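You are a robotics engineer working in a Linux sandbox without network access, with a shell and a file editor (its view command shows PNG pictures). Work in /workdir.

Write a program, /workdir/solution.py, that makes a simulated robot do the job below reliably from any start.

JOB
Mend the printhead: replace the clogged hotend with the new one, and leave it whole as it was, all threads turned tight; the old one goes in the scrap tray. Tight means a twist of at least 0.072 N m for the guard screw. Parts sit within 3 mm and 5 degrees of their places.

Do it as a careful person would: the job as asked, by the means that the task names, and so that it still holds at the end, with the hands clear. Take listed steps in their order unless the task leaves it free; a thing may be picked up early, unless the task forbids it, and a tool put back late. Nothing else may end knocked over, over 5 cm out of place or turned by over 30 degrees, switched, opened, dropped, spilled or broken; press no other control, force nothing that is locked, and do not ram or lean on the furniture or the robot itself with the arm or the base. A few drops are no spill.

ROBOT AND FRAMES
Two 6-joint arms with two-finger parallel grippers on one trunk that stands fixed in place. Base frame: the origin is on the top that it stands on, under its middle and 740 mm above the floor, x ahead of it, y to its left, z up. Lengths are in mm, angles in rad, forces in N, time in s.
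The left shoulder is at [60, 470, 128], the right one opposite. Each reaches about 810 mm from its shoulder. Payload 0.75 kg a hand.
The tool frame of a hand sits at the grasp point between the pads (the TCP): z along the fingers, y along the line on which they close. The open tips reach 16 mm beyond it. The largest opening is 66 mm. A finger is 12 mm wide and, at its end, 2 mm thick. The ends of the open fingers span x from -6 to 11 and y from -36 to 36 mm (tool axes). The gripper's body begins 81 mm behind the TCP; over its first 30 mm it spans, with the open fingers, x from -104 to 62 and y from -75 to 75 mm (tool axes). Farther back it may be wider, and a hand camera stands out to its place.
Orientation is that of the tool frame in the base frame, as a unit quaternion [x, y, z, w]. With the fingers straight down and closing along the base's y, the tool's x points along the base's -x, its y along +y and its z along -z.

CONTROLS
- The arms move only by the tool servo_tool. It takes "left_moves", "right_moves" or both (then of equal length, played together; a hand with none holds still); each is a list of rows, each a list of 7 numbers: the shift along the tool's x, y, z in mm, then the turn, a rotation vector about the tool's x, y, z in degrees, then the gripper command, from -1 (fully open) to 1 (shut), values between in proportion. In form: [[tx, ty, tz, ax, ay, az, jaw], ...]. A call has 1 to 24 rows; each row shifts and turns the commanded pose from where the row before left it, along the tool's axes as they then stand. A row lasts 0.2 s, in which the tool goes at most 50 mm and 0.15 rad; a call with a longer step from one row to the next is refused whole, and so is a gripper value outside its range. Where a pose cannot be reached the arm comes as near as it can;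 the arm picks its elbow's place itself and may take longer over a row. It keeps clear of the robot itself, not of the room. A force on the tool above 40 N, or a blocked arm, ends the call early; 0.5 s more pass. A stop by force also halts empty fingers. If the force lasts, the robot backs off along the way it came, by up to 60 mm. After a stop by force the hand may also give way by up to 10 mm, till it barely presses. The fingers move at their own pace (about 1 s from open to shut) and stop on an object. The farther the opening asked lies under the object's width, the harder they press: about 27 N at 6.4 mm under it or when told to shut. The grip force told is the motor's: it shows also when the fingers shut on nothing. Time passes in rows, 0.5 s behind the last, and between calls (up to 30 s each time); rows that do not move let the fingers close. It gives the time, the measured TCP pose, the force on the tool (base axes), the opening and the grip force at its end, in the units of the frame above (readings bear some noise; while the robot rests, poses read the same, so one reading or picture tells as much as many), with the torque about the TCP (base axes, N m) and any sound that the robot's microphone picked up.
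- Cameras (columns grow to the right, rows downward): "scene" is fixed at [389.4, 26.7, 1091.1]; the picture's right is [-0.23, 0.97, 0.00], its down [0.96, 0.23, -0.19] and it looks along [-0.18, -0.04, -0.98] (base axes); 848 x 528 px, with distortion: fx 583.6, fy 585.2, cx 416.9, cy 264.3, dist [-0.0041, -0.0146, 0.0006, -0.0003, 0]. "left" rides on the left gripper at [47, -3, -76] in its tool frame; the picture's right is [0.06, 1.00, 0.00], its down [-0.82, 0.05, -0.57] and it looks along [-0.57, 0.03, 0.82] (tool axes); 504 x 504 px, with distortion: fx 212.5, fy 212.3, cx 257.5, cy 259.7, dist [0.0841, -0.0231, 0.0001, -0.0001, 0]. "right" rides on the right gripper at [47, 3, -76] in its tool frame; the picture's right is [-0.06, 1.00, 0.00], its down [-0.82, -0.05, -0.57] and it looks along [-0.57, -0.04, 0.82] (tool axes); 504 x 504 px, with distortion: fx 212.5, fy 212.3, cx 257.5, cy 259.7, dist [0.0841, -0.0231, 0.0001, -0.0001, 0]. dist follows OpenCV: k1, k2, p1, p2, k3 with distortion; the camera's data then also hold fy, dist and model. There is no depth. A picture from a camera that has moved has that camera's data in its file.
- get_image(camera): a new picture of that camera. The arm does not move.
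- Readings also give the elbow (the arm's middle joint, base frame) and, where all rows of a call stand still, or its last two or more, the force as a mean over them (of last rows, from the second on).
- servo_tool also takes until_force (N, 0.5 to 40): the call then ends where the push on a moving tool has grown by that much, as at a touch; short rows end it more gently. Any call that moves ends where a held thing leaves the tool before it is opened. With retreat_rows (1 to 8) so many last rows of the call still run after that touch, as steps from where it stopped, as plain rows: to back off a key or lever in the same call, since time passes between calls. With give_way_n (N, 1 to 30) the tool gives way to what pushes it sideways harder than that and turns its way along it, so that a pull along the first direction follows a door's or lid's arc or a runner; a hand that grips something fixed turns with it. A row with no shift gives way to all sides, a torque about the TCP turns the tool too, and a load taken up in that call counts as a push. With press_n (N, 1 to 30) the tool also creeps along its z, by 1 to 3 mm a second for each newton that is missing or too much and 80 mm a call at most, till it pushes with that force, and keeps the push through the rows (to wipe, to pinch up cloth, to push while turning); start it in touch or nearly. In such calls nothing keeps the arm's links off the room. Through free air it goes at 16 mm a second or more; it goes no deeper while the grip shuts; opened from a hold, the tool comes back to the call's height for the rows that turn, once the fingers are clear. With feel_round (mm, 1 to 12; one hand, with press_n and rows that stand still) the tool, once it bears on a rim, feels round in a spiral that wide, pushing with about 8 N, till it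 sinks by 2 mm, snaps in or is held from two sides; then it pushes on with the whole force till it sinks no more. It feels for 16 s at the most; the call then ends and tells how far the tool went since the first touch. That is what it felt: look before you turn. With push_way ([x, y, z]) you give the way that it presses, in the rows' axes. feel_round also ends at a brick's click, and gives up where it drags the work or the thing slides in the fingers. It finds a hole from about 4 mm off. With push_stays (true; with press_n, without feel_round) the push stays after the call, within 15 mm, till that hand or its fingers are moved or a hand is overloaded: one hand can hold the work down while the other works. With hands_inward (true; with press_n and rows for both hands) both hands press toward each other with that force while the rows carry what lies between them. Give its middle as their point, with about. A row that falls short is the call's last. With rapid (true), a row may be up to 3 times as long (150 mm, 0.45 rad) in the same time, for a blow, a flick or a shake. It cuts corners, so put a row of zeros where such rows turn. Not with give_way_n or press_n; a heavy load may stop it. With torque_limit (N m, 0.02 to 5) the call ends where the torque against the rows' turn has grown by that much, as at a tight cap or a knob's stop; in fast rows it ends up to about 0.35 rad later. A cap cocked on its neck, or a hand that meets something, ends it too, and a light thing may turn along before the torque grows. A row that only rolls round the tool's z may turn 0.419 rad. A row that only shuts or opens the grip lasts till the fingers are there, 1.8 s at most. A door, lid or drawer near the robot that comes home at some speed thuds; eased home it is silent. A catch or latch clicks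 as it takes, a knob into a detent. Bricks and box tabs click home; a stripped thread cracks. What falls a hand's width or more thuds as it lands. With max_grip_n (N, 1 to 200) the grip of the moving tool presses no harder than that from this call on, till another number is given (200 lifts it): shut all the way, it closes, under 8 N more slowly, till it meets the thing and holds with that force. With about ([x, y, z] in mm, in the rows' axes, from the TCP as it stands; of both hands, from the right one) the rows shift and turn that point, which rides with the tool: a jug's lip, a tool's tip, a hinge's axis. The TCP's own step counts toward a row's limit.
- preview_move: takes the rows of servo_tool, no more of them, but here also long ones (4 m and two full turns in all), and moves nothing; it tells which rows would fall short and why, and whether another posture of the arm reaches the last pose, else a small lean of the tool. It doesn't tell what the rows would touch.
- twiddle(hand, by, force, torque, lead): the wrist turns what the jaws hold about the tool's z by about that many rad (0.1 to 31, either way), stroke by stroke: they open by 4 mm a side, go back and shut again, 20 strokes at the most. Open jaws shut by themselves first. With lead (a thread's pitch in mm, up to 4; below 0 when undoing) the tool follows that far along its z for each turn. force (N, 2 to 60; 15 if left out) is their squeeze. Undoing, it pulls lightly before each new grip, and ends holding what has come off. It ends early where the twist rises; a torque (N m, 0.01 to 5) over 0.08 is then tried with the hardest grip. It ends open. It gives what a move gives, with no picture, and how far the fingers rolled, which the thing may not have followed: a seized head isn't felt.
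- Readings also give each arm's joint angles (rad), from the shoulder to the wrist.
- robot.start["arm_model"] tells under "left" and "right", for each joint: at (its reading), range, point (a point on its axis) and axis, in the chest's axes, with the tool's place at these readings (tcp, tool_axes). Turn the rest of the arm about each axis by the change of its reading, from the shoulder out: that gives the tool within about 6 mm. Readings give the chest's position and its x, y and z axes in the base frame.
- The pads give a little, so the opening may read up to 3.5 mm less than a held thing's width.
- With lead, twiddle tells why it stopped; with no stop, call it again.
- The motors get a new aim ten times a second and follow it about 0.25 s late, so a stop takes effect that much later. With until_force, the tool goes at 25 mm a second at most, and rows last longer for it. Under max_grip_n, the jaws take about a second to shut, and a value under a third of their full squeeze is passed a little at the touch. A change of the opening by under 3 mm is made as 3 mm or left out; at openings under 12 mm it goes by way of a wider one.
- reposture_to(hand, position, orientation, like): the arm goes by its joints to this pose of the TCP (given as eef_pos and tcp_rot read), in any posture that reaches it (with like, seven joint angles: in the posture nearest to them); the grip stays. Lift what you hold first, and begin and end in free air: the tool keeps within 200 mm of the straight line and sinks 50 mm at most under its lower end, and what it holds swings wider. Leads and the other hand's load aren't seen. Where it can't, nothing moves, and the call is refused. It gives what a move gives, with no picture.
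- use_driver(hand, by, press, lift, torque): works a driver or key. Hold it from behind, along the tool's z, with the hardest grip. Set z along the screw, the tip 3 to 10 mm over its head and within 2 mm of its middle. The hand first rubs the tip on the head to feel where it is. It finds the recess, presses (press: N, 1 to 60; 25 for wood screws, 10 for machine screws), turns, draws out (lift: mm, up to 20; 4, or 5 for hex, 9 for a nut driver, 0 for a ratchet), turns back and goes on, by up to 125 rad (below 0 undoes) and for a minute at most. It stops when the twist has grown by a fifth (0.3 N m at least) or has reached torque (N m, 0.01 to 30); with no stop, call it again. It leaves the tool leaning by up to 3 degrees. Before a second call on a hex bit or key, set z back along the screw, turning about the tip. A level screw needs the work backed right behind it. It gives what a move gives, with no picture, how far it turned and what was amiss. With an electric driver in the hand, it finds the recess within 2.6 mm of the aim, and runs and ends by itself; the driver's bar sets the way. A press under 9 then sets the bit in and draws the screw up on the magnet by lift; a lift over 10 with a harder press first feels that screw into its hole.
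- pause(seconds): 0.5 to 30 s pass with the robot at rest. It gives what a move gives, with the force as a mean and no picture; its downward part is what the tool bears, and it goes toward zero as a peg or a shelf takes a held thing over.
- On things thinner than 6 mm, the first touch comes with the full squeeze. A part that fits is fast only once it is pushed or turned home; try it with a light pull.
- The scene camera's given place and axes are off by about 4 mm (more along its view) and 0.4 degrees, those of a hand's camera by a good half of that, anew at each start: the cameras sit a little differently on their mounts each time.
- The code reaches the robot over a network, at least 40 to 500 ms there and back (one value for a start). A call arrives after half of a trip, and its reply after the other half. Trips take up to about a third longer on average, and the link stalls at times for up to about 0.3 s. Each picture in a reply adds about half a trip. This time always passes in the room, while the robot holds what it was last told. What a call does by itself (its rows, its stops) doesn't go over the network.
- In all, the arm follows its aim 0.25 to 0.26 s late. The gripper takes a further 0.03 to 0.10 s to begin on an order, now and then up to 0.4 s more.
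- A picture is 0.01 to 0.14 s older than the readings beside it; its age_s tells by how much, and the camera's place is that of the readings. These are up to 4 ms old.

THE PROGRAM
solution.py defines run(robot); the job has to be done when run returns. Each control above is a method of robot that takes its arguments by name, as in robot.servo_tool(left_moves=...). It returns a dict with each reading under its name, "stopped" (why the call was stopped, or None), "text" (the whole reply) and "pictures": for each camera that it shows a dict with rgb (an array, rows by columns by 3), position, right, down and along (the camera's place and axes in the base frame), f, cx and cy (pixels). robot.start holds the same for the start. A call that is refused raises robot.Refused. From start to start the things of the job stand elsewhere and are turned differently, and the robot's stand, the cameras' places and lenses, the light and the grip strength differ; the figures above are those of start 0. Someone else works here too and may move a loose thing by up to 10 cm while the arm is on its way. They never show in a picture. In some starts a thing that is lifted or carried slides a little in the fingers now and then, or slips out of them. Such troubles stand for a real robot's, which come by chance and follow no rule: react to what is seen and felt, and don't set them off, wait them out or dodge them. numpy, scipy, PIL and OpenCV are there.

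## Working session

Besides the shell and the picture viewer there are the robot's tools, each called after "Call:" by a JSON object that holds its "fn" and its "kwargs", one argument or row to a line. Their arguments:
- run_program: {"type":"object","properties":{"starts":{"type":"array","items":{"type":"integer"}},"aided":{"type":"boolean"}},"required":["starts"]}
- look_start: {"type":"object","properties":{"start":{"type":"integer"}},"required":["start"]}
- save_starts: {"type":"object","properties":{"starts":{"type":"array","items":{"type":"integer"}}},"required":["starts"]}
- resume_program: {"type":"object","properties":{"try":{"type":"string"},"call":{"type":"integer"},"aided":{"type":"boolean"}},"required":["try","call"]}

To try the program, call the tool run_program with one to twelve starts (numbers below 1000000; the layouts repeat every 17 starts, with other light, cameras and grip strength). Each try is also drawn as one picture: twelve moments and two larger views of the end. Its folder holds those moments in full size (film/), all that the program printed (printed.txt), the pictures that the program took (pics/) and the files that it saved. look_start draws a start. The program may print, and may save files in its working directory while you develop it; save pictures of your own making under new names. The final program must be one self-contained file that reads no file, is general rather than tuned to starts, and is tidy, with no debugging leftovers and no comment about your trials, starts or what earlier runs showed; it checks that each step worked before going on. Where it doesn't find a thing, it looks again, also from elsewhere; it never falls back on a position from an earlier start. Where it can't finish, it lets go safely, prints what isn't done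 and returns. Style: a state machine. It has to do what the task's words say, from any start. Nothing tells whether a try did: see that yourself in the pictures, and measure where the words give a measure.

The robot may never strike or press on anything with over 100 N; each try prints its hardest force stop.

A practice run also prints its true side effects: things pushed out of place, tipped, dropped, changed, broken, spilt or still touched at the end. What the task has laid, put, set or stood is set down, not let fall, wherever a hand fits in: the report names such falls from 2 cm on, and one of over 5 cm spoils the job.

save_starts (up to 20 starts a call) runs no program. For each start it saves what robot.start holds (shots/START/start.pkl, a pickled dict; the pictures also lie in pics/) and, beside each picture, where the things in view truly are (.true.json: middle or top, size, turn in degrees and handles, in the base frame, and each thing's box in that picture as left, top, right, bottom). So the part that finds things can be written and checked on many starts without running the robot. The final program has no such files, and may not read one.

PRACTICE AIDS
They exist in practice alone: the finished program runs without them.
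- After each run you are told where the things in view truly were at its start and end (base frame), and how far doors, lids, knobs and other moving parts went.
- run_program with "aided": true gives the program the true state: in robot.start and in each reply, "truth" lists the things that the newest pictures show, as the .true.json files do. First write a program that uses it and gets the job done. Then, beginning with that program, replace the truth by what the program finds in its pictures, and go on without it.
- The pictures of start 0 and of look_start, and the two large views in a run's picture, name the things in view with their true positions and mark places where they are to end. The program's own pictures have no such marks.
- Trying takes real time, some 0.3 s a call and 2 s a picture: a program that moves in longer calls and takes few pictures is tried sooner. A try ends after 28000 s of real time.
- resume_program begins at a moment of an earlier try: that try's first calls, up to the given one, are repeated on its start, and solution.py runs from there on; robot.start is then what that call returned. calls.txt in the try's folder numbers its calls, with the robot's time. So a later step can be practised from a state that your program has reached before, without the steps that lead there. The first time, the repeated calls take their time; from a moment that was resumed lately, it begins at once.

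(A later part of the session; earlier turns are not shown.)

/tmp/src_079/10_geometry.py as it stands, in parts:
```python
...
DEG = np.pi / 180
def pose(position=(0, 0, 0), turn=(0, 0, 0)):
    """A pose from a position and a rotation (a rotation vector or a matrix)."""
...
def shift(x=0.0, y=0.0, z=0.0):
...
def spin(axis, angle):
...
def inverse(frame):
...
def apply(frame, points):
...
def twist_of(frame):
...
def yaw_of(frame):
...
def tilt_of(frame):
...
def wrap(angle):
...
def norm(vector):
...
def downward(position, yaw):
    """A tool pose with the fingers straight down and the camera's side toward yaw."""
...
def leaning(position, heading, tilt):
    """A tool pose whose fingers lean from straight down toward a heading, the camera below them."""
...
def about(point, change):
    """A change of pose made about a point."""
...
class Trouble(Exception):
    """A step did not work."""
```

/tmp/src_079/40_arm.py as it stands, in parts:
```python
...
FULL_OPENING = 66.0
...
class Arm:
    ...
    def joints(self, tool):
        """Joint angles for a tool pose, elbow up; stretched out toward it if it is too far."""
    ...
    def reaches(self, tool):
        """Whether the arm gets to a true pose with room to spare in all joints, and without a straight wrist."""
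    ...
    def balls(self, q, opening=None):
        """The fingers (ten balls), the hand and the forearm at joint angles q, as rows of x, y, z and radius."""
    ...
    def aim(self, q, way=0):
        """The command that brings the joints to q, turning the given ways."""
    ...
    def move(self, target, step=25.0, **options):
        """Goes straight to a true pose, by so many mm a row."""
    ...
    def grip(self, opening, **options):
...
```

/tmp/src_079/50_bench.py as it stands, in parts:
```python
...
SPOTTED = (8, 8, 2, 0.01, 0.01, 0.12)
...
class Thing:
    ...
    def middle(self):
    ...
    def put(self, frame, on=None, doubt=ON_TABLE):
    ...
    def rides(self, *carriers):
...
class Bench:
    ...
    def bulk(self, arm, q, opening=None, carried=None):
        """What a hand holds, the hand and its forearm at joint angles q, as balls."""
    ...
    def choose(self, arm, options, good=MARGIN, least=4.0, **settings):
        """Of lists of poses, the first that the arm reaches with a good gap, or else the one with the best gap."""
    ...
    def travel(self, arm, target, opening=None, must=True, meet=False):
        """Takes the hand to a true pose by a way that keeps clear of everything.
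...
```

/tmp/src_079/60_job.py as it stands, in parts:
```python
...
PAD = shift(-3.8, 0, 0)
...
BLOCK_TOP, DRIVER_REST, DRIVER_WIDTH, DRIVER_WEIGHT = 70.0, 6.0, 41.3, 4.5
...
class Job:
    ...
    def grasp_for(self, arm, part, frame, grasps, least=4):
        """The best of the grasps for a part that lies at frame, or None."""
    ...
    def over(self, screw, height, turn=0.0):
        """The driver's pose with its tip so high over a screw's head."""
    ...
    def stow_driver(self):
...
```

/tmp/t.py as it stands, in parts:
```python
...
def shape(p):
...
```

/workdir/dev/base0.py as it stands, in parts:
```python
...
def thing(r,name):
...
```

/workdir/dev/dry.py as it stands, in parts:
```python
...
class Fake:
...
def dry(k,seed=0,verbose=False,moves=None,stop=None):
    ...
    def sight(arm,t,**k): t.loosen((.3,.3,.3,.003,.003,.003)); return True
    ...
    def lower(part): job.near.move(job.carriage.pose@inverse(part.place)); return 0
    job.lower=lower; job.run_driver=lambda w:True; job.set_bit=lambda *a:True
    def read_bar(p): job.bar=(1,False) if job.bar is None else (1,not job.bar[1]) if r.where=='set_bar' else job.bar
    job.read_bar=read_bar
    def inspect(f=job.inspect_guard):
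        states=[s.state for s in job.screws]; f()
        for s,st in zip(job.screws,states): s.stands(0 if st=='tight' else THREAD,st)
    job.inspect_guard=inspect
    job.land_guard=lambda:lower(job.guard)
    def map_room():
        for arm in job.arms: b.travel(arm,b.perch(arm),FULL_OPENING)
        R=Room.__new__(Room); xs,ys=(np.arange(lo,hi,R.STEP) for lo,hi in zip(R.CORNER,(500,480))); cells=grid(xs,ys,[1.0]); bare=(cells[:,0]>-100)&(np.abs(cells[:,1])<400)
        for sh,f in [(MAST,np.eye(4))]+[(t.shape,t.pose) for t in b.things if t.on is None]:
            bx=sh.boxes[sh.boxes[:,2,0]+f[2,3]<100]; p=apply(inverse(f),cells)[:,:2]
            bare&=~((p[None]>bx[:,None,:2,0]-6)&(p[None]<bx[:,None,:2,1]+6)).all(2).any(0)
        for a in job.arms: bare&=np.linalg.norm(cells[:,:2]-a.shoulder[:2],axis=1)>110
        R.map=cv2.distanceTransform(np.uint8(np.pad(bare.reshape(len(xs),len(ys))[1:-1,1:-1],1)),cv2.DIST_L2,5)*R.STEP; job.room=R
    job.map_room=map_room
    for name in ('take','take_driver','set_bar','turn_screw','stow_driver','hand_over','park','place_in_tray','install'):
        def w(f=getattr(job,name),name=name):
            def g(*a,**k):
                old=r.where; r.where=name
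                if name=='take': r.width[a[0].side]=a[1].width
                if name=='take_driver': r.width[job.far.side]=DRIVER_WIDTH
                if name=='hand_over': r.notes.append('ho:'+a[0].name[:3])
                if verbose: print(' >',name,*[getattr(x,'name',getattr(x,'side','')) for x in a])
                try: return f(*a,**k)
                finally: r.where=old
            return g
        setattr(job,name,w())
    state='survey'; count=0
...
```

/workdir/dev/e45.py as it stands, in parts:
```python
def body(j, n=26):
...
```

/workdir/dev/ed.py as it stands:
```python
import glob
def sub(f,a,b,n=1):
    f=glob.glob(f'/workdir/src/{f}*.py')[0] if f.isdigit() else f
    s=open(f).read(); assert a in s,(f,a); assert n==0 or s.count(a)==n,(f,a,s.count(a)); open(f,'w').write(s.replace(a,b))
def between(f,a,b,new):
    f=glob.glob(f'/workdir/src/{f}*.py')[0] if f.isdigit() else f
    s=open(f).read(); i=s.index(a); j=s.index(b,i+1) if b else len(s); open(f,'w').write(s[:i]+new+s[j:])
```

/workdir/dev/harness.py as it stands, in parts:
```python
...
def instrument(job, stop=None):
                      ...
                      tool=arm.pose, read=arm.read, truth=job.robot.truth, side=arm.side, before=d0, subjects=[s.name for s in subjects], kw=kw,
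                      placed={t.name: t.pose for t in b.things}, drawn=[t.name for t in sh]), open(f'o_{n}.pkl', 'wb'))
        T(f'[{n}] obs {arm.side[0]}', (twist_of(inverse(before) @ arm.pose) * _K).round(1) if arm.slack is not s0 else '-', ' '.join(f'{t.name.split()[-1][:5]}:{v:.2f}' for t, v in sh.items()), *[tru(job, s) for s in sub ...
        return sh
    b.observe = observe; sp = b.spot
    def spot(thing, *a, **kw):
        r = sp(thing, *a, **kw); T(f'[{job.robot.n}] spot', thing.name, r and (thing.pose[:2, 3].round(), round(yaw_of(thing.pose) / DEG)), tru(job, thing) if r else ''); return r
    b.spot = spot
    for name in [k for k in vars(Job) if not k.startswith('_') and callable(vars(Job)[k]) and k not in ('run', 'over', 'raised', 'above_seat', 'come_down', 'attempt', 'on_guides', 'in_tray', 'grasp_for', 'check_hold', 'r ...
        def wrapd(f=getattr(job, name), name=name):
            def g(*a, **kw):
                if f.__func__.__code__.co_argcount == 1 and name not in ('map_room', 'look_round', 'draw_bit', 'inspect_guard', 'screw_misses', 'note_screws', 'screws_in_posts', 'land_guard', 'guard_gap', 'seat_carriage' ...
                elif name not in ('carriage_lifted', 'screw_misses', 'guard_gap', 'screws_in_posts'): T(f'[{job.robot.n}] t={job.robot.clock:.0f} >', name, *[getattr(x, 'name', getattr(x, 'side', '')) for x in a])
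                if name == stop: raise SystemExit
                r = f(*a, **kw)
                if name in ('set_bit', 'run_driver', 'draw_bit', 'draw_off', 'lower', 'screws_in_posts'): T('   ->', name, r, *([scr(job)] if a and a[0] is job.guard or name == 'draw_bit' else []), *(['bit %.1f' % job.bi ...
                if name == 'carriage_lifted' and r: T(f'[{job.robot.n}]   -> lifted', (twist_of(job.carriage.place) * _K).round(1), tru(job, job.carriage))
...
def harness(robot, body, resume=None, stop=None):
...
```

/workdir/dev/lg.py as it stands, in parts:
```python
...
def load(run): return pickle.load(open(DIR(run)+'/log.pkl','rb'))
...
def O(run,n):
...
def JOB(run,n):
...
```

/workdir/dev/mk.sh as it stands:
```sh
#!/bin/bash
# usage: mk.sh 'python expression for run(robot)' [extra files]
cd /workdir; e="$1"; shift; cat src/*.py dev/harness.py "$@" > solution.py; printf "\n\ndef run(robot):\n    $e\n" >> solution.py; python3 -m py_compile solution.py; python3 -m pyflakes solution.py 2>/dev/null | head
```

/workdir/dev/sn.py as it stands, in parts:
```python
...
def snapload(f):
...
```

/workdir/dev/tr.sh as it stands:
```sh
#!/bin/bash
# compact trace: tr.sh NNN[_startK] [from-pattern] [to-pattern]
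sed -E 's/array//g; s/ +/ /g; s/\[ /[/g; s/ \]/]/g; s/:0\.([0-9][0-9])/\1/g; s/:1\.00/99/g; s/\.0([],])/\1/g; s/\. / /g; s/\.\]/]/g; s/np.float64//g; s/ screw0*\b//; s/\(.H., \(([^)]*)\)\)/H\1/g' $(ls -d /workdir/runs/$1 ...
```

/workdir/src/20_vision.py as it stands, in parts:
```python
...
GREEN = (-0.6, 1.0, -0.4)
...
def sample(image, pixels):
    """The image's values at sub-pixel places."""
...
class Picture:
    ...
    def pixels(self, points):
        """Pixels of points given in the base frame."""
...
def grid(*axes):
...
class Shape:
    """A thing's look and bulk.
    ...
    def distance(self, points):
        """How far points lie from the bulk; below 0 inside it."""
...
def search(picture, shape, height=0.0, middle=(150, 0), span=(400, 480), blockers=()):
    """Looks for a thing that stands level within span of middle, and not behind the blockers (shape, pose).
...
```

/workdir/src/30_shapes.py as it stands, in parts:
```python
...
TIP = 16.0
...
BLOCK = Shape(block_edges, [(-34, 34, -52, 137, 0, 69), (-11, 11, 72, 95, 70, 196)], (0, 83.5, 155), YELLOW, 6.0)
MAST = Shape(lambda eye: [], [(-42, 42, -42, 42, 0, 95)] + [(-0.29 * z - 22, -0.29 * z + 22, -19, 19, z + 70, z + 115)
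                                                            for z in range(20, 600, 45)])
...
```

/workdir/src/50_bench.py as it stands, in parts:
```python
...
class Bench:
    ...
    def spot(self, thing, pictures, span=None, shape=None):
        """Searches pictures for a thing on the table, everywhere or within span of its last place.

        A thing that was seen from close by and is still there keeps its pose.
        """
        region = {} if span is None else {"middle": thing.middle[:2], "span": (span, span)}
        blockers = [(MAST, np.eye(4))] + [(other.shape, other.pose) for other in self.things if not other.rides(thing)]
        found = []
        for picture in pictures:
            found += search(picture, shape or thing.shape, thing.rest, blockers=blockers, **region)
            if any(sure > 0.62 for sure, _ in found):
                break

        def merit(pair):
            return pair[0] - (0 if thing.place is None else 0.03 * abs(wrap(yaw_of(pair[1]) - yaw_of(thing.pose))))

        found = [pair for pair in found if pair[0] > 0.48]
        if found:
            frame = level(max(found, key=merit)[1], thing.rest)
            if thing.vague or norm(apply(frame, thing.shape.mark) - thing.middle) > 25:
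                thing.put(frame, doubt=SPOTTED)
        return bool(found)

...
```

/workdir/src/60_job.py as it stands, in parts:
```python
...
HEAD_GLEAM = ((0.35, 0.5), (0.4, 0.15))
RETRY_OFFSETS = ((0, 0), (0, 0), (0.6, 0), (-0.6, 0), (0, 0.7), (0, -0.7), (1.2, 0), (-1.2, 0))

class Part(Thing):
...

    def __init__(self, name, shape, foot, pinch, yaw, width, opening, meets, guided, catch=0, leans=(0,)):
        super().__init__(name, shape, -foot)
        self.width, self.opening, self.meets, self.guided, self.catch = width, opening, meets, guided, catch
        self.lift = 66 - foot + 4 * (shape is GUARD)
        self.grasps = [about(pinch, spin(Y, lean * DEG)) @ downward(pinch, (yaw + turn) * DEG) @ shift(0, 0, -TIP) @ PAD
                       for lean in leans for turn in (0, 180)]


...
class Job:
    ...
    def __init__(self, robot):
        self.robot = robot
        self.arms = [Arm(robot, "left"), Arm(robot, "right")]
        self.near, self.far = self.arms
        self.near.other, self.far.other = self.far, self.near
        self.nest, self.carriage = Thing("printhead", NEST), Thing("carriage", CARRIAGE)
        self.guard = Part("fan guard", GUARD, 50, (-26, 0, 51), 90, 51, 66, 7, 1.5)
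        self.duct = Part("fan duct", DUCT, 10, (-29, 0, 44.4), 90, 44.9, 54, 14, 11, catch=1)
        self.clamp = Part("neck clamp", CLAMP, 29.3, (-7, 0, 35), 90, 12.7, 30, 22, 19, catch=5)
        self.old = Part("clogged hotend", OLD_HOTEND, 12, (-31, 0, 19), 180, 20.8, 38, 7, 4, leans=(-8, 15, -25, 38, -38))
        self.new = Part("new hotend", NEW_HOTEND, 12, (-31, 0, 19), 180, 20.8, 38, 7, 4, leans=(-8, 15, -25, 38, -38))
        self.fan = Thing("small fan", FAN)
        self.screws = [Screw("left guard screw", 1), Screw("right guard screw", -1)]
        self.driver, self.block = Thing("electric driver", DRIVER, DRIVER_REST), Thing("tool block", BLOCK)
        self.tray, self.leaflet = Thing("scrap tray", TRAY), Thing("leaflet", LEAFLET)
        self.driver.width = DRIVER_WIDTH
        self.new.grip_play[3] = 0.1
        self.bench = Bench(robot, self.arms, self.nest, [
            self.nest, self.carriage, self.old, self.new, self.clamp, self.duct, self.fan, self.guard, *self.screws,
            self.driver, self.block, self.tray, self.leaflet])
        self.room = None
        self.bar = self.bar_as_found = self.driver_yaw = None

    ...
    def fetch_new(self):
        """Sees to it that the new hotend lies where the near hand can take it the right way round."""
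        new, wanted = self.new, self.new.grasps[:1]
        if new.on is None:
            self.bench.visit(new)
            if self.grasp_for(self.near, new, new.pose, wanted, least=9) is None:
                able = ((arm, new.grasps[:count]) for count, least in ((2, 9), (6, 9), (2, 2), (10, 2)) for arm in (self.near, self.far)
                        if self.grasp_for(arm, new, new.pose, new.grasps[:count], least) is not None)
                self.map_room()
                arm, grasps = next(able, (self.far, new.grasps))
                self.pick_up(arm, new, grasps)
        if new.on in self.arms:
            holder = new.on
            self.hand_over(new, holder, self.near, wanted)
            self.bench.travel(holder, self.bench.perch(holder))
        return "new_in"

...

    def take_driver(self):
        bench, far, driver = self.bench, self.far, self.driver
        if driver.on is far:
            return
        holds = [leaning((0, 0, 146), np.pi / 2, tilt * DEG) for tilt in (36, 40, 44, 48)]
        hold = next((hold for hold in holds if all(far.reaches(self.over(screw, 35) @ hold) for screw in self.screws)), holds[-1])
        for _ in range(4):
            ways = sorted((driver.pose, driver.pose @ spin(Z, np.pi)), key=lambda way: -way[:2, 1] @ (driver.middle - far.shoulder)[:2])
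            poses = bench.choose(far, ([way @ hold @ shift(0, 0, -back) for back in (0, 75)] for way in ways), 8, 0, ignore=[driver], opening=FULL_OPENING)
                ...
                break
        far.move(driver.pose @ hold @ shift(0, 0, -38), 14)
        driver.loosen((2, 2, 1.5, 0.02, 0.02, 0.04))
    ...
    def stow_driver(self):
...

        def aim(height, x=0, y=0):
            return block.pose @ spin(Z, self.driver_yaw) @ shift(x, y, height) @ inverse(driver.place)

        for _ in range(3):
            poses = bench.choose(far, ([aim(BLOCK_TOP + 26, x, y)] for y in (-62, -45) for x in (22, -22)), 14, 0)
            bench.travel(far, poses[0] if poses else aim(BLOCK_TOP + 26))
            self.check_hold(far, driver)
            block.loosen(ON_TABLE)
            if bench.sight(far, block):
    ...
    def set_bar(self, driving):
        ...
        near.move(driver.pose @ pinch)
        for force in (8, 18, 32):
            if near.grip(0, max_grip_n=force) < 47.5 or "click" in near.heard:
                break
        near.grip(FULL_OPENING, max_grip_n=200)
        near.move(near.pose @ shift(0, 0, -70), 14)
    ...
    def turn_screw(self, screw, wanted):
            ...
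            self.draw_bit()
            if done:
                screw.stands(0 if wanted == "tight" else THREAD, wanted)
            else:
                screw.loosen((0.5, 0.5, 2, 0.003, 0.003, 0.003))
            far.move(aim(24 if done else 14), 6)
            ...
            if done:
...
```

```bash
cd /workdir; cat > /tmp/a.py <<'E'
from lg import *
import re
for run in sorted(glob.glob('runs/079*')+glob.glob('runs/067*')):
    ns=sorted(int(re.findall(r'o_(\d+)',f)[0]) for f in glob.glob(run+'/o_*.pkl'))
    out=[]
    for n in ns:
        p=O(run[5:]+'' ,n) if False else None
        d=pickle.load(open(f'{run}/o_{n}.pkl','rb'))
        if d['subjects'][:1]==['electric driver'] and d['before']['things']['electric driver']['on'] is None:
            p=snapload(f'{run}/o_{n}.pkl'); F=d['placed']['electric driver']
            pts=apply(F,[(0,-21,z) for z in (140,158,176)])
            out.append((n,(sample(p.log,p.pixels(pts))@np.array(GREEN)).round(2).tolist()))
    print(run,out[:4])
E
PYTHONPATH=$PYTHONPATH:/workdir/dev python3 /tmp/a.py
```

```text
runs/067_start1 [(36, [-0.05, -0.04, 0.01]), (38, [-0.0, -0.02, -0.01]), (215, [-0.0, -0.02, 0.02])]
runs/067_start11 [(36, [0.0, -0.01, -0.01]), (38, [0.02, -0.0, -0.01]), (174, [-0.0, -0.0, 0.01]), (626, [-0.01, 0.01, 0.01])]
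runs/067_start4 [(62, [-0.05, -0.06, -0.04]), (64, [-0.06, -0.05, -0.04]), (187, [-0.02, -0.04, -0.03])]
runs/067_start5 [(36, [0.01, -0.02, -0.0]), (38, [-0.04, -0.04, 0.03]), (153, [-0.02, -0.03, -0.01]), (493, [-0.08, -0.1, -0.03])]
runs/079_start17 [(48, [0.03, -0.04, 0.02]), (51, [0.02, 0.0, -0.0]), (156, [-0.03, -0.0, -0.03]), (547, [-0.02, 0.01, 0.01])]
runs/079_start19 [(51, [-0.06, -0.01, -0.05]), (54, [-0.03, -0.05, -0.05]), (157, [-0.02, -0.05, -0.07]), (603, [-0.01, -0.04, -0.03])]
runs/079_start23 [(50, [-0.08, 0.05, -0.05]), (53, [-0.09, -0.09, -0.06]), (152, [-0.08, 0.01, -0.02]), (598, [-0.07, 0.05, -0.1])]
runs/079_start24 [(52, [-0.05, -0.05, -0.05]), (55, [-0.02, -0.04, -0.07]), (229, [-0.04, -0.06, -0.06]), (684, [-0.04, -0.05, -0.04])]
runs/079_start25 [(51, [-0.08, -0.01, -0.07]), (54, [-0.04, -0.07, -0.02]), (227, [-0.02, -0.06, -0.07]), (625, [-0.04, -0.1, 0.0])]
runs/079_start27 [(52, [0.59, 0.56, 0.55]), (55, [0.56, 0.55, 0.55])]
```

```bash
cd /workdir; cat > /tmp/a.py <<'E'
from lg import *
for n,k,kw,r in load('079_start23'):
    if 325<=n<=331 and k!='get_image':
        print(n,k,len(kw.get('right_moves',[])),np.round(r['right_eef_pos']),np.delete(r['right_joint angles'],2).round(2),{a:b for a,b in r.items() if 'reach' in a})
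job=JOB('079_start23',324); far=job.far; old=job.old
g=job.grasp_for(far,old,old.pose,old.grasps); 
for up in (0,45): print(far.joints(shift(0,0,up)@old.pose@g).round(2), tilt_of(old.pose@g@spin(X,np.pi))/DEG)
print(far.errors.round(3))
E
PYTHONPATH=$PYTHONPATH:/workdir/dev python3 /tmp/a.py; dev/tr.sh 079_start23 '^\[34[0-9]\]' '=== fetch_new' | cut -c1-160 | tail -12
```

```text
325 servo_tool 0 [ 137. -249.  326.] [ 1.23 -0.34  1.59  0.01  1.92 -0.04] {}
326 servo_tool 24 [113. -80. 252.] [ 1.6  -0.06  1.62 -0.35  1.33 -1.12] {}
327 servo_tool 24 [ -42. -118.   84.] [ 2.12  0.22  1.88 -0.54  1.25 -1.37] {}
328 servo_tool 24 [-74.   3.  40.] [ 2.03  0.57  1.44 -0.51  1.18 -1.2 ] {'right hand out of reach, approached as far as the arm can': "row 17 (row 17: the arm would meet the robot's body; short by 15.0 mm and 0.035 rad)"}
329 reposture_to 0 [-75.   4.  40.] [ 2.03  0.58  1.44 -0.51  1.17 -1.2 ] {}
330 servo_tool 0 [-75.   4.  40.] [ 2.03  0.58  1.44 -0.51  1.17 -1.2 ] {}
331 servo_tool 1 [-75.   4.  40.] [ 2.03  0.58  1.44 -0.51  1.17 -1.2 ] {}
[ 2.03  0.88  1.02 -0.71  1.11 -1.61] 37.97977650750184
[ 2.03  0.82  0.98 -0.68  1.19 -1.68] 37.97977650750184
[ 0.02 -0.   -0.   -0.01 -0.01  0.01 -8.49  0.28  0.63 -0.   -0.    0.  ]
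[343] t=578 > take right clogged hotend 
[349] obs r - hoten96 est[-88.4 121.4 8.7] true[-75 124 11] y135.1/134.0 t0.1/0 H[-214.4, 50.9, 13.7]
[352] obs r - hoten91 est[-88.2 121.6 8.5] true[-75 124 11] y135.0/134.0 t0.2/0 H[-214.2, 51.2, 13.5]
[359] t=614 > place_in_tray
[364] obs r - tray91 est[12 -274.8 11.8] true[18 -275 13] y-179.5/-90.0 t0.3/0
[364] t=633 > lay right clogged hotend 
[367] t=638 > let_go right clogged hotend 
[373] obs r - tray97 est[12.8 -277.7 11] true[18 -275 13] y-179.4/-90.0 t0.4/0
[376] obs r - hoten48 est[6.2 -260.6 15.9] true[13 -274 15] y-2.3/-1.0 t0.1/0
[376] spot clogged hotend (([8., -245]), 87) est[6.4 -277.1 11] true[13 -274 15] y-3.4/-1.0 t0.0/0
[376] obs r - hoten40 est[6.4 -277.1 11] true[13 -274 15] y-3.4/-1.0 t0.0/0
=== fetch_new call 377 t=655
```

```bash
cd /workdir; python3 - <<'E'
import sys; sys.path.insert(0,'dev')
from ed import *
sub('50',"""            if any(sure > 0.62 for sure, _ in found):
                break

        def merit(pair):
            return pair[0] - (0 if thing.place is None else 0.03 * abs(wrap(yaw_of(pair[1]) - yaw_of(thing.pose))))
""","""            if any(sure > 0.7 - 0.08 * (span is None) for sure, _ in found):
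                break

        def merit(pair):
            sure, frame = pair
            if thing.place is None:
                return sure
            way = norm(apply(frame, thing.shape.mark) - thing.middle)
            return sure - 0.03 * abs(wrap(yaw_of(frame) - yaw_of(thing.pose))) - min(way, 150) / 3000
""")
between('60',"    def take_driver(self):","        far.move(driver.pose @ hold @ shift(0, 0, -38), 14)",'''    def face_driver(self, hold):
        """Brings the far hand before one of the two black pads of the driver's square body."""
        bench, far, driver = self.bench, self.far, self.driver
        if driver.vague:
            driver.put(self.block.pose @ shift(0, 0, DRIVER_REST), doubt=SPOTTED)
        for _ in range(4):
            ways = [way for way in (driver.pose, driver.pose @ spin(Z, np.pi)) if far.reaches(way @ shift(0, 0, BLOCK_TOP + 24) @ hold)]
            ways.sort(key=lambda way: -way[:2, 1] @ (driver.middle - far.shoulder)[:2])
            options = ([way @ hold @ shift(0, 0, -back) for back in (0, 75)] for way in ways)
            poses = bench.choose(far, options, 8, 0, ignore=[driver], opening=FULL_OPENING)
            if not poses:
                raise Trouble("the far hand cannot get at the driver")
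            driver.put(poses[0] @ inverse(hold), doubt=(5, 5, 2, 0.03, 0.03, 0.08))
            bench.travel(far, poses[1], FULL_OPENING)
            if bench.sight(far, driver):
                picture = far.picture()
                pad = picture.pixels(apply(driver.pose, grid([0], [-21], (140, 158, 176))))
                if np.median(sample(picture.log, pad) @ GREEN) < 0.3:
                    return
                driver.put(driver.pose @ spin(Z, np.pi / 2))
        raise Trouble("the driver does not stay in one place")

    def take_driver(self):
        bench, far, driver = self.bench, self.far, self.driver
        if driver.on is far:
            return
        holds = [leaning((0, 0, 146), np.pi / 2, tilt * DEG) for tilt in (36, 40, 44, 48)]
        hold = next((hold for hold in holds if all(far.reaches(self.over(screw, 35) @ hold) for screw in self.screws)), holds[-1])
        self.face_driver(hold)
''')
sub('60',"""        def aim(height, x=0, y=0):
            return block.pose @ spin(Z, self.driver_yaw) @ shift(x, y, height) @ inverse(driver.place)

        for _ in range(3):
""","""        def aim(height, x=0, y=0):
            frames = [block.pose @ spin(Z, self.driver_yaw + turn * DEG) for turn in (0, 20, -20, 180, 90, -90)]
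            fitting = (frame for frame in frames
                       if all(far.reaches(frame @ shift(0, 0, z) @ inverse(driver.place)) for z in (0, BLOCK_TOP + 26)))
            return next(fitting, frames[0]) @ shift(x, y, height) @ inverse(driver.place)

        for _ in range(3):
""")
sub('60',"""        for force in (8, 18, 32):
            if near.grip(0, max_grip_n=force) < 47.5 or "click" in near.heard:
                break
""","""        with contextlib.suppress(Trouble):  # a bar that snaps over may be reported as a lost hold
            for force in (8, 18, 32):
                if near.grip(0, max_grip_n=force) < 47.5 or "click" in near.heard:
                    break
""")
sub('30',"""MAST = Shape(lambda eye: [], [(-42, 42, -42, 42, 0, 95)] + [(-0.29 * z - 22, -0.29 * z + 22, -19, 19, z + 70, z + 115)""","""MAST = Shape(lambda eye: [], [(-48, 44, -46, 46, 0, 99)] + [(-0.29 * z - 30, -0.29 * z + 24, -25, 25, z + 70, z + 115)""")
sub('/workdir/dev/dry.py',"job.land_guard=lambda:lower(job.guard)","""job.land_guard=lambda:lower(job.guard)
    class P:
        log=np.zeros((9,9,3),np.float32)
        def pixels(s,p): return np.zeros((len(p),2))
    for a in job.arms: a.picture=lambda blank=True:P()""")
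sub('/workdir/dev/dry.py',"if name=='hand_over': r.notes.append('ho:'+a[0].name[:3])","")
sub('/workdir/dev/dry.py',"finally: r.where=old","""finally:
                    r.where=old
                    if name=='hand_over': r.notes.append('ho:'+a[0].name[:3]+str(a[0].middle[:2].round()))""")
E
PYTHONPATH=$PYTHONPATH:/workdir/dev timeout 570 python3 dev/dry.py "range(17)" "[0]"
```

```text
0 0 FAIL fetch_new: the right hand cannot get at the new hotend fetch_new>pick_up>take 147 285s 2cpu ho:clo[210. -31.]
1 0 ok 279 545s 4cpu ho:clo[135.   0.] ho:new[149. -17.]
2 0 ok 273 513s 4cpu ho:clo[180. -60.] ho:new[179. -38.]
3 0 ok 265 531s 5cpu ho:clo[90. 90.]
4 0 ok 275 538s 5cpu ho:clo[  90. -120.] ho:new[145.  54.]
5 0 ok 272 516s 3cpu ho:clo[240. -60.] ho:new[178. -59.]
6 0 ok 279 553s 5cpu ho:clo[270.  30.] ho:new[258. -37.]
7 0 ok 263 505s 3cpu ho:clo[225. -60.]
8 0 ok 260 516s 4cpu ho:clo[135.  -0.]
9 0 ok 262 503s 7cpu ho:clo[ 90. -90.]
10 0 ok 262 493s 7cpu ho:clo[330.  45.]
11 0 ok 266 535s 5cpu ho:clo[270.   0.]
12 0 ok 274 527s 4cpu ho:clo[195.  -0.] ho:new[174.   8.]
13 0 ok 261 508s 4cpu ho:clo[ 90. -90.]
14 0 ok 279 540s 4cpu ho:clo[135. -60.] ho:new[175. -35.]
15 0 ok 260 501s 3cpu ho:clo[315.  -0.]
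16 0 ok 263 510s 3cpu ho:clo[135.   0.]
```

```bash
cd /workdir; python3 - <<'E'
import sys; sys.path.insert(0,'dev')
from ed import *
sub('30',"""[(-48, 44, -46, 46, 0, 99)] + [(-0.29 * z - 30, -0.29 * z + 24, -25, 25, z + 70, z + 115)""","""[(-56, 42, -42, 42, 0, 95)] + [(-0.29 * z - 36, -0.29 * z + 22, -19, 19, z + 70, z + 115)""")
E
(PYTHONPATH=$PYTHONPATH:/workdir/dev timeout 570 python3 dev/dry.py "range(0,8)" "range(1,8)" > /tmp/d1.txt &  PYTHONPATH=$PYTHONPATH:/workdir/dev timeout 570 python3 dev/dry.py "range(8,17)" "range(1,8)" > /tmp/d2.txt; wait); cat /tmp/d1.txt /tmp/d2.txt | grep -c ok; cat /tmp/d1.txt /tmp/d2.txt | grep -v " ok " ; grep "^0 " /tmp/d1.txt; grep -h "\[ *-" /tmp/d1.txt /tmp/d2.txt | head
```

```text
116
0 5 FAIL fetch_new: the right hand cannot get at the new hotend fetch_new>pick_up>take 146 275s 2cpu ho:clo[209.  15.]
4 4 FAIL fetch_new: the left hand cannot get at the new hotend fetch_new>pick_up>take 150 295s 4cpu ho:clo[300. -75.]
4 5 FAIL fetch_new: the left hand cannot get at the new hotend fetch_new>pick_up>take 148 286s 3cpu ho:clo[ 75. -90.]
0 1 ok 275 534s 4cpu ho:clo[210. -31.] ho:new[177.  -4.]
0 2 ok 274 525s 4cpu ho:clo[210. -45.] ho:new[177. -19.]
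0 3 ok 273 524s 3cpu ho:clo[210.  45.] ho:new[154.  57.]
0 4 ok 275 536s 3cpu ho:clo[195. -45.] ho:new[153.  19.]
0 5 FAIL fetch_new: the right hand cannot get at the new hotend fetch_new>pick_up>take 146 275s 2cpu ho:clo[209.  15.]
0 6 ok 272 520s 3cpu ho:clo[210. -45.] ho:new[184. -19.]
0 7 ok 276 537s 3cpu ho:clo[210. -31.] ho:new[177. -19.]
4 6 ok 277 545s 6cpu ho:clo[  90. -105.] ho:new[-35. 140.]
9 7 ok 264 510s 7cpu ho:clo[-30. 165.]
```

```bash
cd /workdir; cat > /tmp/a.py <<'E'
from dry import *
for k,seed in ((0,0),(0,5),(4,0),(4,5)):
    job,r,res=dry(k,seed,stop='fetch_new'); b=job.bench; new=job.new
    print(k,seed,'new',new.middle.round(),round(yaw_of(new.pose)/DEG),'nest',job.nest.middle.round(),'block',job.block.pose[:2,3].round(),round(yaw_of(job.block.pose)/DEG),'near',job.near.side)
    for arm in (job.near,job.far):
        out=[]
        for roll in (0,15,-15,30,-30):
          row=[]
          for g in new.grasps:
            g=about((0,0,23),spin(X,roll*DEG))@g
            ps=[new.pose@g,shift(0,0,45)@new.pose@g]
            if not all(map(arm.reaches,ps)): row.append('   .  '); continue
            best=(99,'')
            for p in ps:
                q=arm.joints(p); balls=arm.balls(q,new.opening)
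                for nm,sh,f in [('M',MAST,np.eye(4))]+[(t.name[:2],t.shape,t.pose) for t in b.things if t is not new]:
                    best=min(best,((sh.distance(apply(inverse(f),balls[:,:3]))-balls[:,3]).min(),nm))
            row.append('%3d%-3s'%best)
          if any(x.strip()!='.' for x in row): print(' ',arm.side[0],'%3d'%roll,*row)
E
PYTHONPATH=$PYTHONPATH:/workdir/dev python3 /tmp/a.py
```

```text
0 0 new [118.   6.  16.] -103 nest [ 112. -170.    0.] block [ 81. 223.] 156 near right
  r   0    .     7M    -3M     0M      .     8M      .      .      .      .  
  r  15 -21M   -21M   -25M   -23M   -17M   -12M   -16ca   -7M      .      .  
  r -15    .    36M    20ca   26M      .    31sc     .      .      .      .  
  r  30 -43M   -43M   -45M   -45M   -20M   -13M   -20ca  -16M      .      .  
  r -30  48M    49M    12ca   32ca   49M    25sc     .    -6ca     .      .  
  l   0   6M     7M    -3M     0M     8M     8M      .      .    11el    8sc 
  l  15 -21M      .   -25M      .   -17M      .      .      .      .      .  
  l -15  35M    36M    13el   22el   36M    31sc     .      .    32sc    1sc 
  l  30 -43M   -43M   -45M      .   -20M   -20to     .      .      .      .  
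  l -30  48M    49M     2el    6el   49M    25sc     .      .    28sc   -4sc 
0 5 new [114.  -2.  16.] -103 nest [ 107. -178.    0.] block [ 77. 215.] 156 near right
  r   0    .     3M    -5M    -3M      .     4M      .      .      .      .  
  r  15 -21M   -22M   -25M   -23M   -23M   -20M   -16ca   -5M      .      .  
  r -15    .    32M    20M    22M      .    31sc     .      .      .     1sc 
  r  30 -43M   -44M   -37M   -44M   -28M   -22M   -20ca  -11M      .      .  
  r -30  43M    44M    12ca   32ca   44M    25sc     .      .    28sc   -4sc 
  l   0   3M     3M    -5M    -3M     4M     4M      .      .     7M     8sc 
  l  15 -21M      .   -25M      .   -23M      .      .      .      .      .  
  l -15  31M    32M     3el   13el   32M    31sc     .      .    30M     1sc 
  l  30 -43M   -44M   -37M      .   -28M   -22M      .      .      .      .  
  l -30  43M    44M      .     2el   44M    25sc     .      .    28sc   -4sc 
4 0 new [114.  13.  16.] 110 nest [ 88. 170.   0.] block [ 195. -162.] -2 near left
  l   0   3M     5M    -7M    -4M     6to   -8to     .      .    -4to  -21to 
  l  15    .    -2to     .    19M      .   -15to     .      .      .   -42to 
  l -15 -21M   -22M   -25M   -23M   -17M   -14M    -1ca   -5M      .      .  
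  l  30   3to   -2to   20ca   30ca  -21to  -27to     .      .      .   -42to 
  l -30 -43M   -44M   -39M   -45M   -28M   -23M   -19M   -11M      .      .  
  r   0   3M     5M    -7M    -4M     6to   -8to     .      .    -4to  -21to 
  r  15  11to   -2to     .    19M    -9to  -15to     .      .   -41to  -42to 
  r -15 -21M   -22M   -25M   -23M   -17M   -14M      .      .      .      .  
  r  30   2to   -2to     .      .   -22to  -27to     .      .   -29to  -42to 
  r -30 -43M      .   -39M      .   -28M   -23M      .      .      .      .  
4 5 new [109.   4.  16.] 110 nest [ 84. 162.   0.] block [ 189. -171.] -2 near left
  l   0   0M     1M    -8M    -6M     3M    -8to     .      .    -4to  -21to 
  l  15    .    -2to     .    15M      .   -15to     .      .      .   -42to 
  l -15 -21M   -22M   -25M   -23M   -22M   -17M    -7M   -14M      .      .  
  l  30   3to   -2to   20ca   30ca  -21to  -27to     .      .      .   -42to 
  l -30 -43M   -42M   -47M   -45M   -20M   -14M   -21M   -17M      .      .  
  r   0   0M     1M    -8M    -6M     3M    -8to     .      .    -4to  -21to 
  r  15  11to   -2to   12M    15M    -9to  -15to     .      .   -41to  -42to 
  r -15 -21M   -22M   -25M   -23M   -22M   -17M      .      .      .      .  
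  r  30   3to   -2to     .      .   -21to  -27to     .      .   -29to  -42to 
  r -30 -43M      .   -47M      .   -20M   -14M      .      .      .      .  
```

```bash
cd /workdir; python3 - <<'E'
import sys; sys.path.insert(0,'dev')
from ed import *
sub('60',"catch=0, leans=(0,)):","catch=0, leans=((0, 0),)):")
sub('60',"""        self.grasps = [about(pinch, spin(Y, lean * DEG)) @ downward(pinch, (yaw + turn) * DEG) @ shift(0, 0, -TIP) @ PAD
                       for lean in leans for turn in (0, 180)]""","""        uprights = [downward(pinch, (yaw + turn) * DEG) @ shift(0, 0, -TIP) @ PAD for turn in (0, 180)]
        self.grasps = [about(pinch, spin(X, roll * DEG) @ spin(Y, lean * DEG)) @ upright for lean, roll in leans for upright in uprights]""")
sub('60',"leans=(-8, 15, -25, 38, -38))","leans=HOTEND_LEANS)",2)
sub('60',"RETRY_OFFSETS =","HOTEND_LEANS = ((-8, 0), (15, 0), (-25, 0), (-8, 12), (-8, -12), (15, 12), (15, -12), (38, 0), (-38, 0))\nRETRY_OFFSETS =")
sub('60',"for count, least in ((2, 9), (6, 9), (2, 2), (10, 2))","for count, least in ((2, 9), (6, 9), (14, 9), (14, 4), (18, 4))")
E
(PYTHONPATH=$PYTHONPATH:/workdir/dev timeout 570 python3 dev/dry.py "[0]" "range(0,14)" > /tmp/d1.txt &  PYTHONPATH=$PYTHONPATH:/workdir/dev timeout 570 python3 dev/dry.py "[4]" "range(0,14)" > /tmp/d2.txt; wait); cat /tmp/d1.txt /tmp/d2.txt | cut -c1-150
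```

```text
0 0 ok 274 533s 4cpu ho:clo[210. -31.] ho:new[177. -19.]
0 1 ok 275 534s 4cpu ho:clo[210. -31.] ho:new[177.  -4.]
0 2 ok 274 525s 4cpu ho:clo[210. -45.] ho:new[177. -19.]
0 3 ok 273 524s 3cpu ho:clo[210.  45.] ho:new[154.  57.]
0 4 ok 275 536s 4cpu ho:clo[195. -45.] ho:new[153.  18.]
0 5 ok 272 517s 3cpu ho:clo[209.  15.] ho:new[139.  57.]
0 6 ok 272 520s 3cpu ho:clo[210. -45.] ho:new[184. -19.]
0 7 ok 276 537s 4cpu ho:clo[210. -31.] ho:new[177. -19.]
0 8 ok 274 529s 4cpu ho:clo[195.  45.] ho:new[156.  40.]
0 9 ok 274 534s 4cpu ho:clo[195. -46.] ho:new[154.  19.]
0 10 ok 272 520s 4cpu ho:clo[209.  -0.] ho:new[171.  25.]
0 11 ok 272 520s 4cpu ho:clo[209. -30.] ho:new[183.  -3.]
0 12 ok 274 527s 4cpu ho:clo[209. -30.] ho:new[177. -19.]
0 13 FAIL tighten: the driver does not reach the left guard screw tighten>work_screws>turn_screw 235 435s 3cpu ho:clo[210.  45.] ho:new[154.  57.]
4 0 ok 275 542s 7cpu ho:clo[ 75. -90.] ho:new[185.  36.]
4 1 ok 273 530s 7cpu ho:clo[ 75. -90.] ho:new[189.  80.]
4 2 ok 275 556s 6cpu ho:clo[ 75. -90.] ho:new[186.  52.]
4 3 ok 260 512s 5cpu ho:clo[ 75. -90.]
4 4 ok 276 542s 7cpu ho:clo[300. -75.] ho:new[174.  65.]
4 5 ok 274 533s 6cpu ho:clo[ 75. -90.] ho:new[174.  65.]
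4 6 ok 277 545s 7cpu ho:clo[  90. -105.] ho:new[-35. 140.]
4 7 ok 275 541s 6cpu ho:clo[ 75. -90.] ho:new[185.  36.]
4 8 ok 276 541s 5cpu ho:clo[  75. -120.] ho:new[160.  50.]
4 9 ok 277 557s 9cpu ho:clo[300. -75.] ho:new[175.  65.]
4 10 ok 274 531s 6cpu ho:clo[ 75. -90.] ho:new[170.  36.]
4 11 ok 277 549s 7cpu ho:clo[315. -60.] ho:new[185.  51.]
4 12 ok 279 558s 8cpu ho:clo[300. -75.] ho:new[115. 309.]
4 13 ok 260 511s 5cpu ho:clo[ 75. -90.]
```

```bash
cd /workdir; cat > /tmp/a.py <<'E'
from dry import *
job,r,res=dry(0,13); b=job.bench; far=job.far; driver=job.driver
print(res, twist_of(inverse(driver.place)).round(2), job.nest.middle, tilt_of(inverse(driver.place)@spin(X,np.pi))/DEG)
for s in job.screws:
  for turn in (0,10,-10,20,-20,30,-30):
    p=job.over(s,24,turn*DEG)@inverse(driver.place); q=far.joints(p); balls=b.bulk(far,q); best=(99,'')
    for nm,sh,f in [('M',MAST,np.eye(4))]+[(t.name[:7],t.shape,t.pose) for t in b.things if not t.rides(far,job.nest)]:
        d=sh.distance(apply(inverse(f),balls[:,:3]))-balls[:,3]; best=min(best,(d.min(),nm,balls[d.argmin()].round().tolist()))
    print(s.name,turn,far.reaches(p),q.round(2),best)
E
PYTHONPATH=$PYTHONPATH:/workdir/dev python3 /tmp/a.py
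```

```text
FAIL tighten: the driver does not reach the left guard screw tighten>work_screws>turn_screw [ -0.    -0.   146.    -1.73   1.73   0.77] [ 124.58 -187.39    0.  ] 47.99999998450475
left guard screw 0 False [ 1.47  0.76  0.6  -0.    0.95  0.  ] (np.float64(91.09909133216935), 'tool bl', [91.0, 173.0, 316.0, 36.0])
left guard screw 10 False [ 1.51  0.78  0.55 -0.2   0.99  0.26] (np.float64(82.9877828282117), 'tool bl', [77.0, 168.0, 310.0, 36.0])
left guard screw -10 False [ 1.42  0.78  0.55  0.2   0.99 -0.26] (np.float64(88.78668816589084), 'tool bl', [106.0, 171.0, 310.0, 36.0])
left guard screw 20 False [ 1.56  0.88  0.36 -0.36  1.14  0.46] (np.float64(56.63683557154805), 'tool bl', [64.0, 153.0, 288.0, 36.0])
left guard screw -20 False [ 1.37  0.88  0.36  0.36  1.14 -0.46] (np.float64(71.36233925108517), 'tool bl', [122.0, 159.0, 288.0, 36.0])
left guard screw 30 False [ 1.6   0.97  0.2  -0.49  1.29  0.62] (np.float64(32.29907372716875), 'tool bl', [52.0, 189.0, 247.0, 36.0])
left guard screw -30 False [ 1.34  0.97  0.2   0.49  1.29 -0.62] (np.float64(60.80027360168445), 'tool bl', [126.0, 196.0, 247.0, 36.0])
right guard screw 0 True [ 1.46  0.44  1.15 -0.    0.71  0.  ] (np.float64(95.66249597625858), 'M', [74.0, -92.0, 295.0, 28.0])
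right guard screw 10 True [ 1.51  0.46  1.14 -0.25  0.74  0.34] (np.float64(94.94666963407025), 'M', [63.0, -103.0, 295.0, 28.0])
right guard screw -10 True [ 1.4   0.46  1.14  0.25  0.74 -0.34] (99, '')
right guard screw 20 True [ 1.56  0.49  1.08 -0.45  0.84  0.63] (np.float64(76.31970904135268), 'M', [65.0, 26.0, 365.0, 36.0])
right guard screw -20 True [ 1.35  0.49  1.08  0.45  0.84 -0.63] (99, '')
right guard screw 30 True [ 1.6   0.55  0.97 -0.59  0.98  0.84] (np.float64(57.639003950787085), 'M', [45.0, 12.0, 363.0, 36.0])
right guard screw -30 True [ 1.31  0.55  0.97  0.59  0.98 -0.84] (99, '')
```

```bash
cd /workdir; for s in 17 19 23 24 25; do echo "--- $s"; dev/tr.sh 079_start$s 'land_guard' 'let_go' | grep -E -- '-> (screw_misses|guard_gap)|land_skirt' | cut -c1-62 | tr '\n' ';' | sed 's/ -> screw_misses//g; s/\[//g; s/\]//g; s/,//g' | fold -w 250; echo; done; cat > /tmp/a.py <<'E'
from lg import *
import re
for s in (17,19,23,24,25):
    tr=open(f'runs/079_start{s}/trace.txt').read()
    a=int(re.search(r'\[(\d+)\] t=\d+ > land_guard',tr).group(1)); out=[]; z=None
    side='right' if s==17 else 'left'
    for n,k,kw,r in load(f'079_start{s}'):
        if a<n<a+120 and side+'_eef_pos' in r:
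            mv=kw.get(side+'_moves'); p=np.array(r[side+'_eef_pos'])
            if mv and len(mv)==1 and np.abs(mv[0][:3]).max()<14 and mv[0][6]>.9: out.append('%d:%.1f(%.1f)'%(n,p[2]-z,mv[0][2]))
            z=p[2]
    print(s,*out)
E
PYTHONPATH=$PYTHONPATH:/workdir/dev python3 /tmp/a.py
```

```text
--- 17
 -0.3 0.2 -0.6 0.1 h 11.8 29 0 49 y91; 0.5 0.1 0.4 -0 h 8.8 29 0 49 y91 t0 ; 0.3 -0 0.2 -0.1 h 9.4 29 0 49 y91 t0; 0.7 -1.1 0.7 -1.2 h 9.3 29 0 49 y91 ; 0.3 -0.4 0.2 -0.5 h 9.3 29 0 49 y91 ; 0.3 0.1 0.2 0.1 h 6.4 29 0 49 y91 t0; 0.1 0.5 -0.4 0.2 h 4.
2 29 0 49 y91 t;524 t=834 > land_skirt ; -> guard_gap 0.1 h -0.2 30 1 49 y91 t0 | 27 0 54 y91 t0 | 7 -;
--- 19
 0.3 -0.6 0.3 -0.4 h 11.4 -30 0 49 y-; 0.6 0.2 0.6 0.4 h 7.5 -30 0 49 y-90 ; 1.5 -0.7 1.4 -0.4 h 8.2 -30 0 49 y-9; 2.1 -2.3 1.9 -2.1 h 9.4 -30 0 49 y-9; -0.8 0.6 -0.9 1 h 8.1 -30 0 49 y-90 ; -0 0.2 -0 0.4 h 10.1 -30 0 49 y-90 t; 1.2 1.3 1.4 1.6 h 8.5
 -30 0 49 y-90 ; -1.9 1.5 0.3 -0.4 h 4.6 -29 0 49 y-9; 0.7 0.9 0.8 -0.2 h 11.2 -29 0 49 y-9; -0.5 0 -0.2 -1.3 h 10.3 -29 0 49 y-9; 0.4 0.5 0.5 -0.9 h 9.4 -29 0 49 y-90; -0.6 -0.4 -0.1 0.3 h 4.8 -30 0 49 y-; -0.3 -0 -0.2 0.4 h 4.8 -30 0 49 y-91;580 t=
840 > land_skirt ; -> guard_gap -0.1 h -0.2 -30 0 49 y-90 t0 | -27 0 54 y-90 t0 ;
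--- 23
 1.1 0.6 -0.1 1.1 h 11.8 -29 1 49 y-9; 0 -0.2 -0.2 0.2 h 8.6 -29 1 49 y-90 ; 0.1 0.8 -0.1 1.2 h 9.2 -29 1 49 y-90; 0.7 -1.1 0.3 -0.6 h 9.0 -29 1 49 y-9; 0.7 -0.9 0.3 -0.4 h 10.0 -29 1 49 y-; 0.5 -0.6 0.1 -0.2 h 8.5 -29 1 49 y-9; -0.5 -0.1 0.1 -0.6 h 
4.0 -29 1 49 y-; -0.4 -0.3 0.2 -0.5 h 3.9 -29 1 49 y-;575 t=951 > land_skirt ; -> guard_gap -0.1 h -0.3 -30 0 49 y-90 t0 | -27 1 54 y-90 t0 ;
--- 24
 -0.6 0 -0.7 0.6 h 12.6 -28 0 49 y-91; 2.1 0.4 1.8 1 h 8.3 -28 0 49 y-91 t0; -0.4 0 -0.4 0.4 h 9.4 -28 0 49 y-91 ; 1.4 -1.4 1.1 -0.8 h 8.7 -28 0 49 y-9; -0.8 1.3 -1 1.7 h 9.1 -28 0 49 y-91 ; 0.4 -0.8 0.5 -0.3 h 9.2 -28 0 49 y-9; 0.7 0.1 1.7 -0.7 h 5.
9 -29 -1 49 y-8; 0.2 0.2 0.8 -2.2 h 4.3 -29 0 49 y-89; -1.3 -0.6 -1.9 0.4 h 11.5 -29 0 49 y; 0 -0.7 -0.3 0.4 h 9.4 -29 0 49 y-89 ; 0.4 0.5 -0.2 0.5 h 4.4 -29 0 49 y-89; 0.2 0.5 -0 0.4 h 4.3 -29 0 49 y-89 t;660 t=1024 > land_skirt ; -> guard_gap 0.5 h
 0.2 -29 0 49 y-89 t0 | -26 -1 54 y-89 t0 |;
--- 25
 0.1 0.7 -0.2 1.3 h 11.9 -29 0 49 y-9; -0.1 0.5 -0.6 1 h 9.2 -29 0 49 y-90 ; 1 0.9 0.3 1.1 h 6.9 -29 0 49 y-90 t0; 0.8 -1.9 0.1 -2.4 h 9.6 -29 0 49 y-9; -0.3 -0.6 -1.1 -1.2 h 8.8 -29 0 49 y; 0.3 0.2 -0.2 -0.4 h 8.9 -29 0 49 y-9; -0.1 -0 -0 -0 h 4.4 -
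29 1 49 y-91 t0; 0.1 -0.4 0.2 -0.4 h 4.3 -29 1 49 y-9;602 t=864 > land_skirt ; -> guard_gap 0.5 h 0.4 -30 0 49 y-90 t1 | -27 0 54 y-90 t1 | ;Traceback (most recent call last):
  File "/tmp/a.py", line 10, in <module>
    if mv and len(mv)==1 and np.abs(mv[0][:3]).max()<14 and mv[0][6]>.9: out.append('%d:%.1f(%.1f)'%(n,p[2]-z,mv[0][2]))
                                                                                                       ~~~~^~
TypeError: unsupported operand type(s) for -: 'float' and 'NoneType'
```

```bash
cd /workdir; sed -i 's/out=\[\]; z=None/out=[]; z=0/' /tmp/a.py; PYTHONPATH=$PYTHONPATH:/workdir/dev python3 /tmp/a.py
```

```text
17 493:90.9(2.5) 517:-2.3(-1.4) 518:-0.8(1.2) 519:-0.2(0.6) 522:-2.4(1.2) 525:0.3(-1.6) 526:-0.4(0.7) 528:-1.6(2.2) 532:0.0(-1.7)
19 499:85.5(-1.0) 547:-1.2(-1.1) 548:0.0(1.2) 549:-1.0(1.2) 550:-1.6(0.7) 554:2.9(-4.9) 574:-1.6(-0.9) 575:-0.5(1.2) 576:-2.8(1.2) 582:-1.0(8.8) 584:-0.6(1.9) 588:0.1(-2.7)
23 535:92.2(-0.6) 568:-0.6(-1.3) 569:-0.1(1.2) 570:-1.0(1.2) 571:-3.0(0.9) 583:0.1(-1.9)
24 597:90.5(-1.6) 634:-2.3(-0.4) 635:-0.1(1.1) 636:-1.1(1.0) 639:-1.8(1.2) 655:-2.6(-0.4) 656:-2.5(1.0) 668:0.1(-2.5)
25 560:94.6(0.5) 596:-1.9(-1.4) 597:0.0(1.2) 598:-1.8(1.2) 604:-0.5(1.1) 606:-2.3(1.9) 610:0.1(-2.6) 654:0.0(-0.0)
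```

```bash
cd /workdir; python3 - <<'E'
import sys; sys.path.insert(0,'dev')
from ed import *
sub('60',"for tilt in (36, 40, 44, 48)]","for tilt in (36, 40, 44, 48, 52, 56)]")
sub('60',"""        if not poses:
            raise Trouble(f"the driver does not reach the {screw.name}")""","""        if not poses:
            self.stow_driver()
            raise Trouble(f"the driver does not reach the {screw.name}")""")
sub('60',"""            if done:
                return
        raise Trouble(f"the {screw.name} does not turn {wanted}")""","""            if done:
                return
        self.stow_driver()
        raise Trouble(f"the {screw.name} does not turn {wanted}")""")
sub('/workdir/dev/harness.py',"'check_hold', 'read_bar')","'check_hold', 'read_bar', 'face_driver')")
E
PYTHONPATH=$PYTHONPATH:/workdir/dev timeout 570 python3 dev/dry.py "[0,3]" "[0,13]"; dev/mk.sh "harness(robot, lambda j: j.run())"; rm -rf /tmp/src_080; cp -r src /tmp/src_080
```

```text
0 0 ok 274 533s 4cpu ho:clo[210. -31.] ho:new[177. -19.]
0 13 ok 272 522s 4cpu ho:clo[210.  45.] ho:new[154.  57.]
3 0 ok 265 528s 5cpu ho:clo[119.   0.]
3 13 ok 263 523s 4cpu ho:clo[120.  -0.]
```

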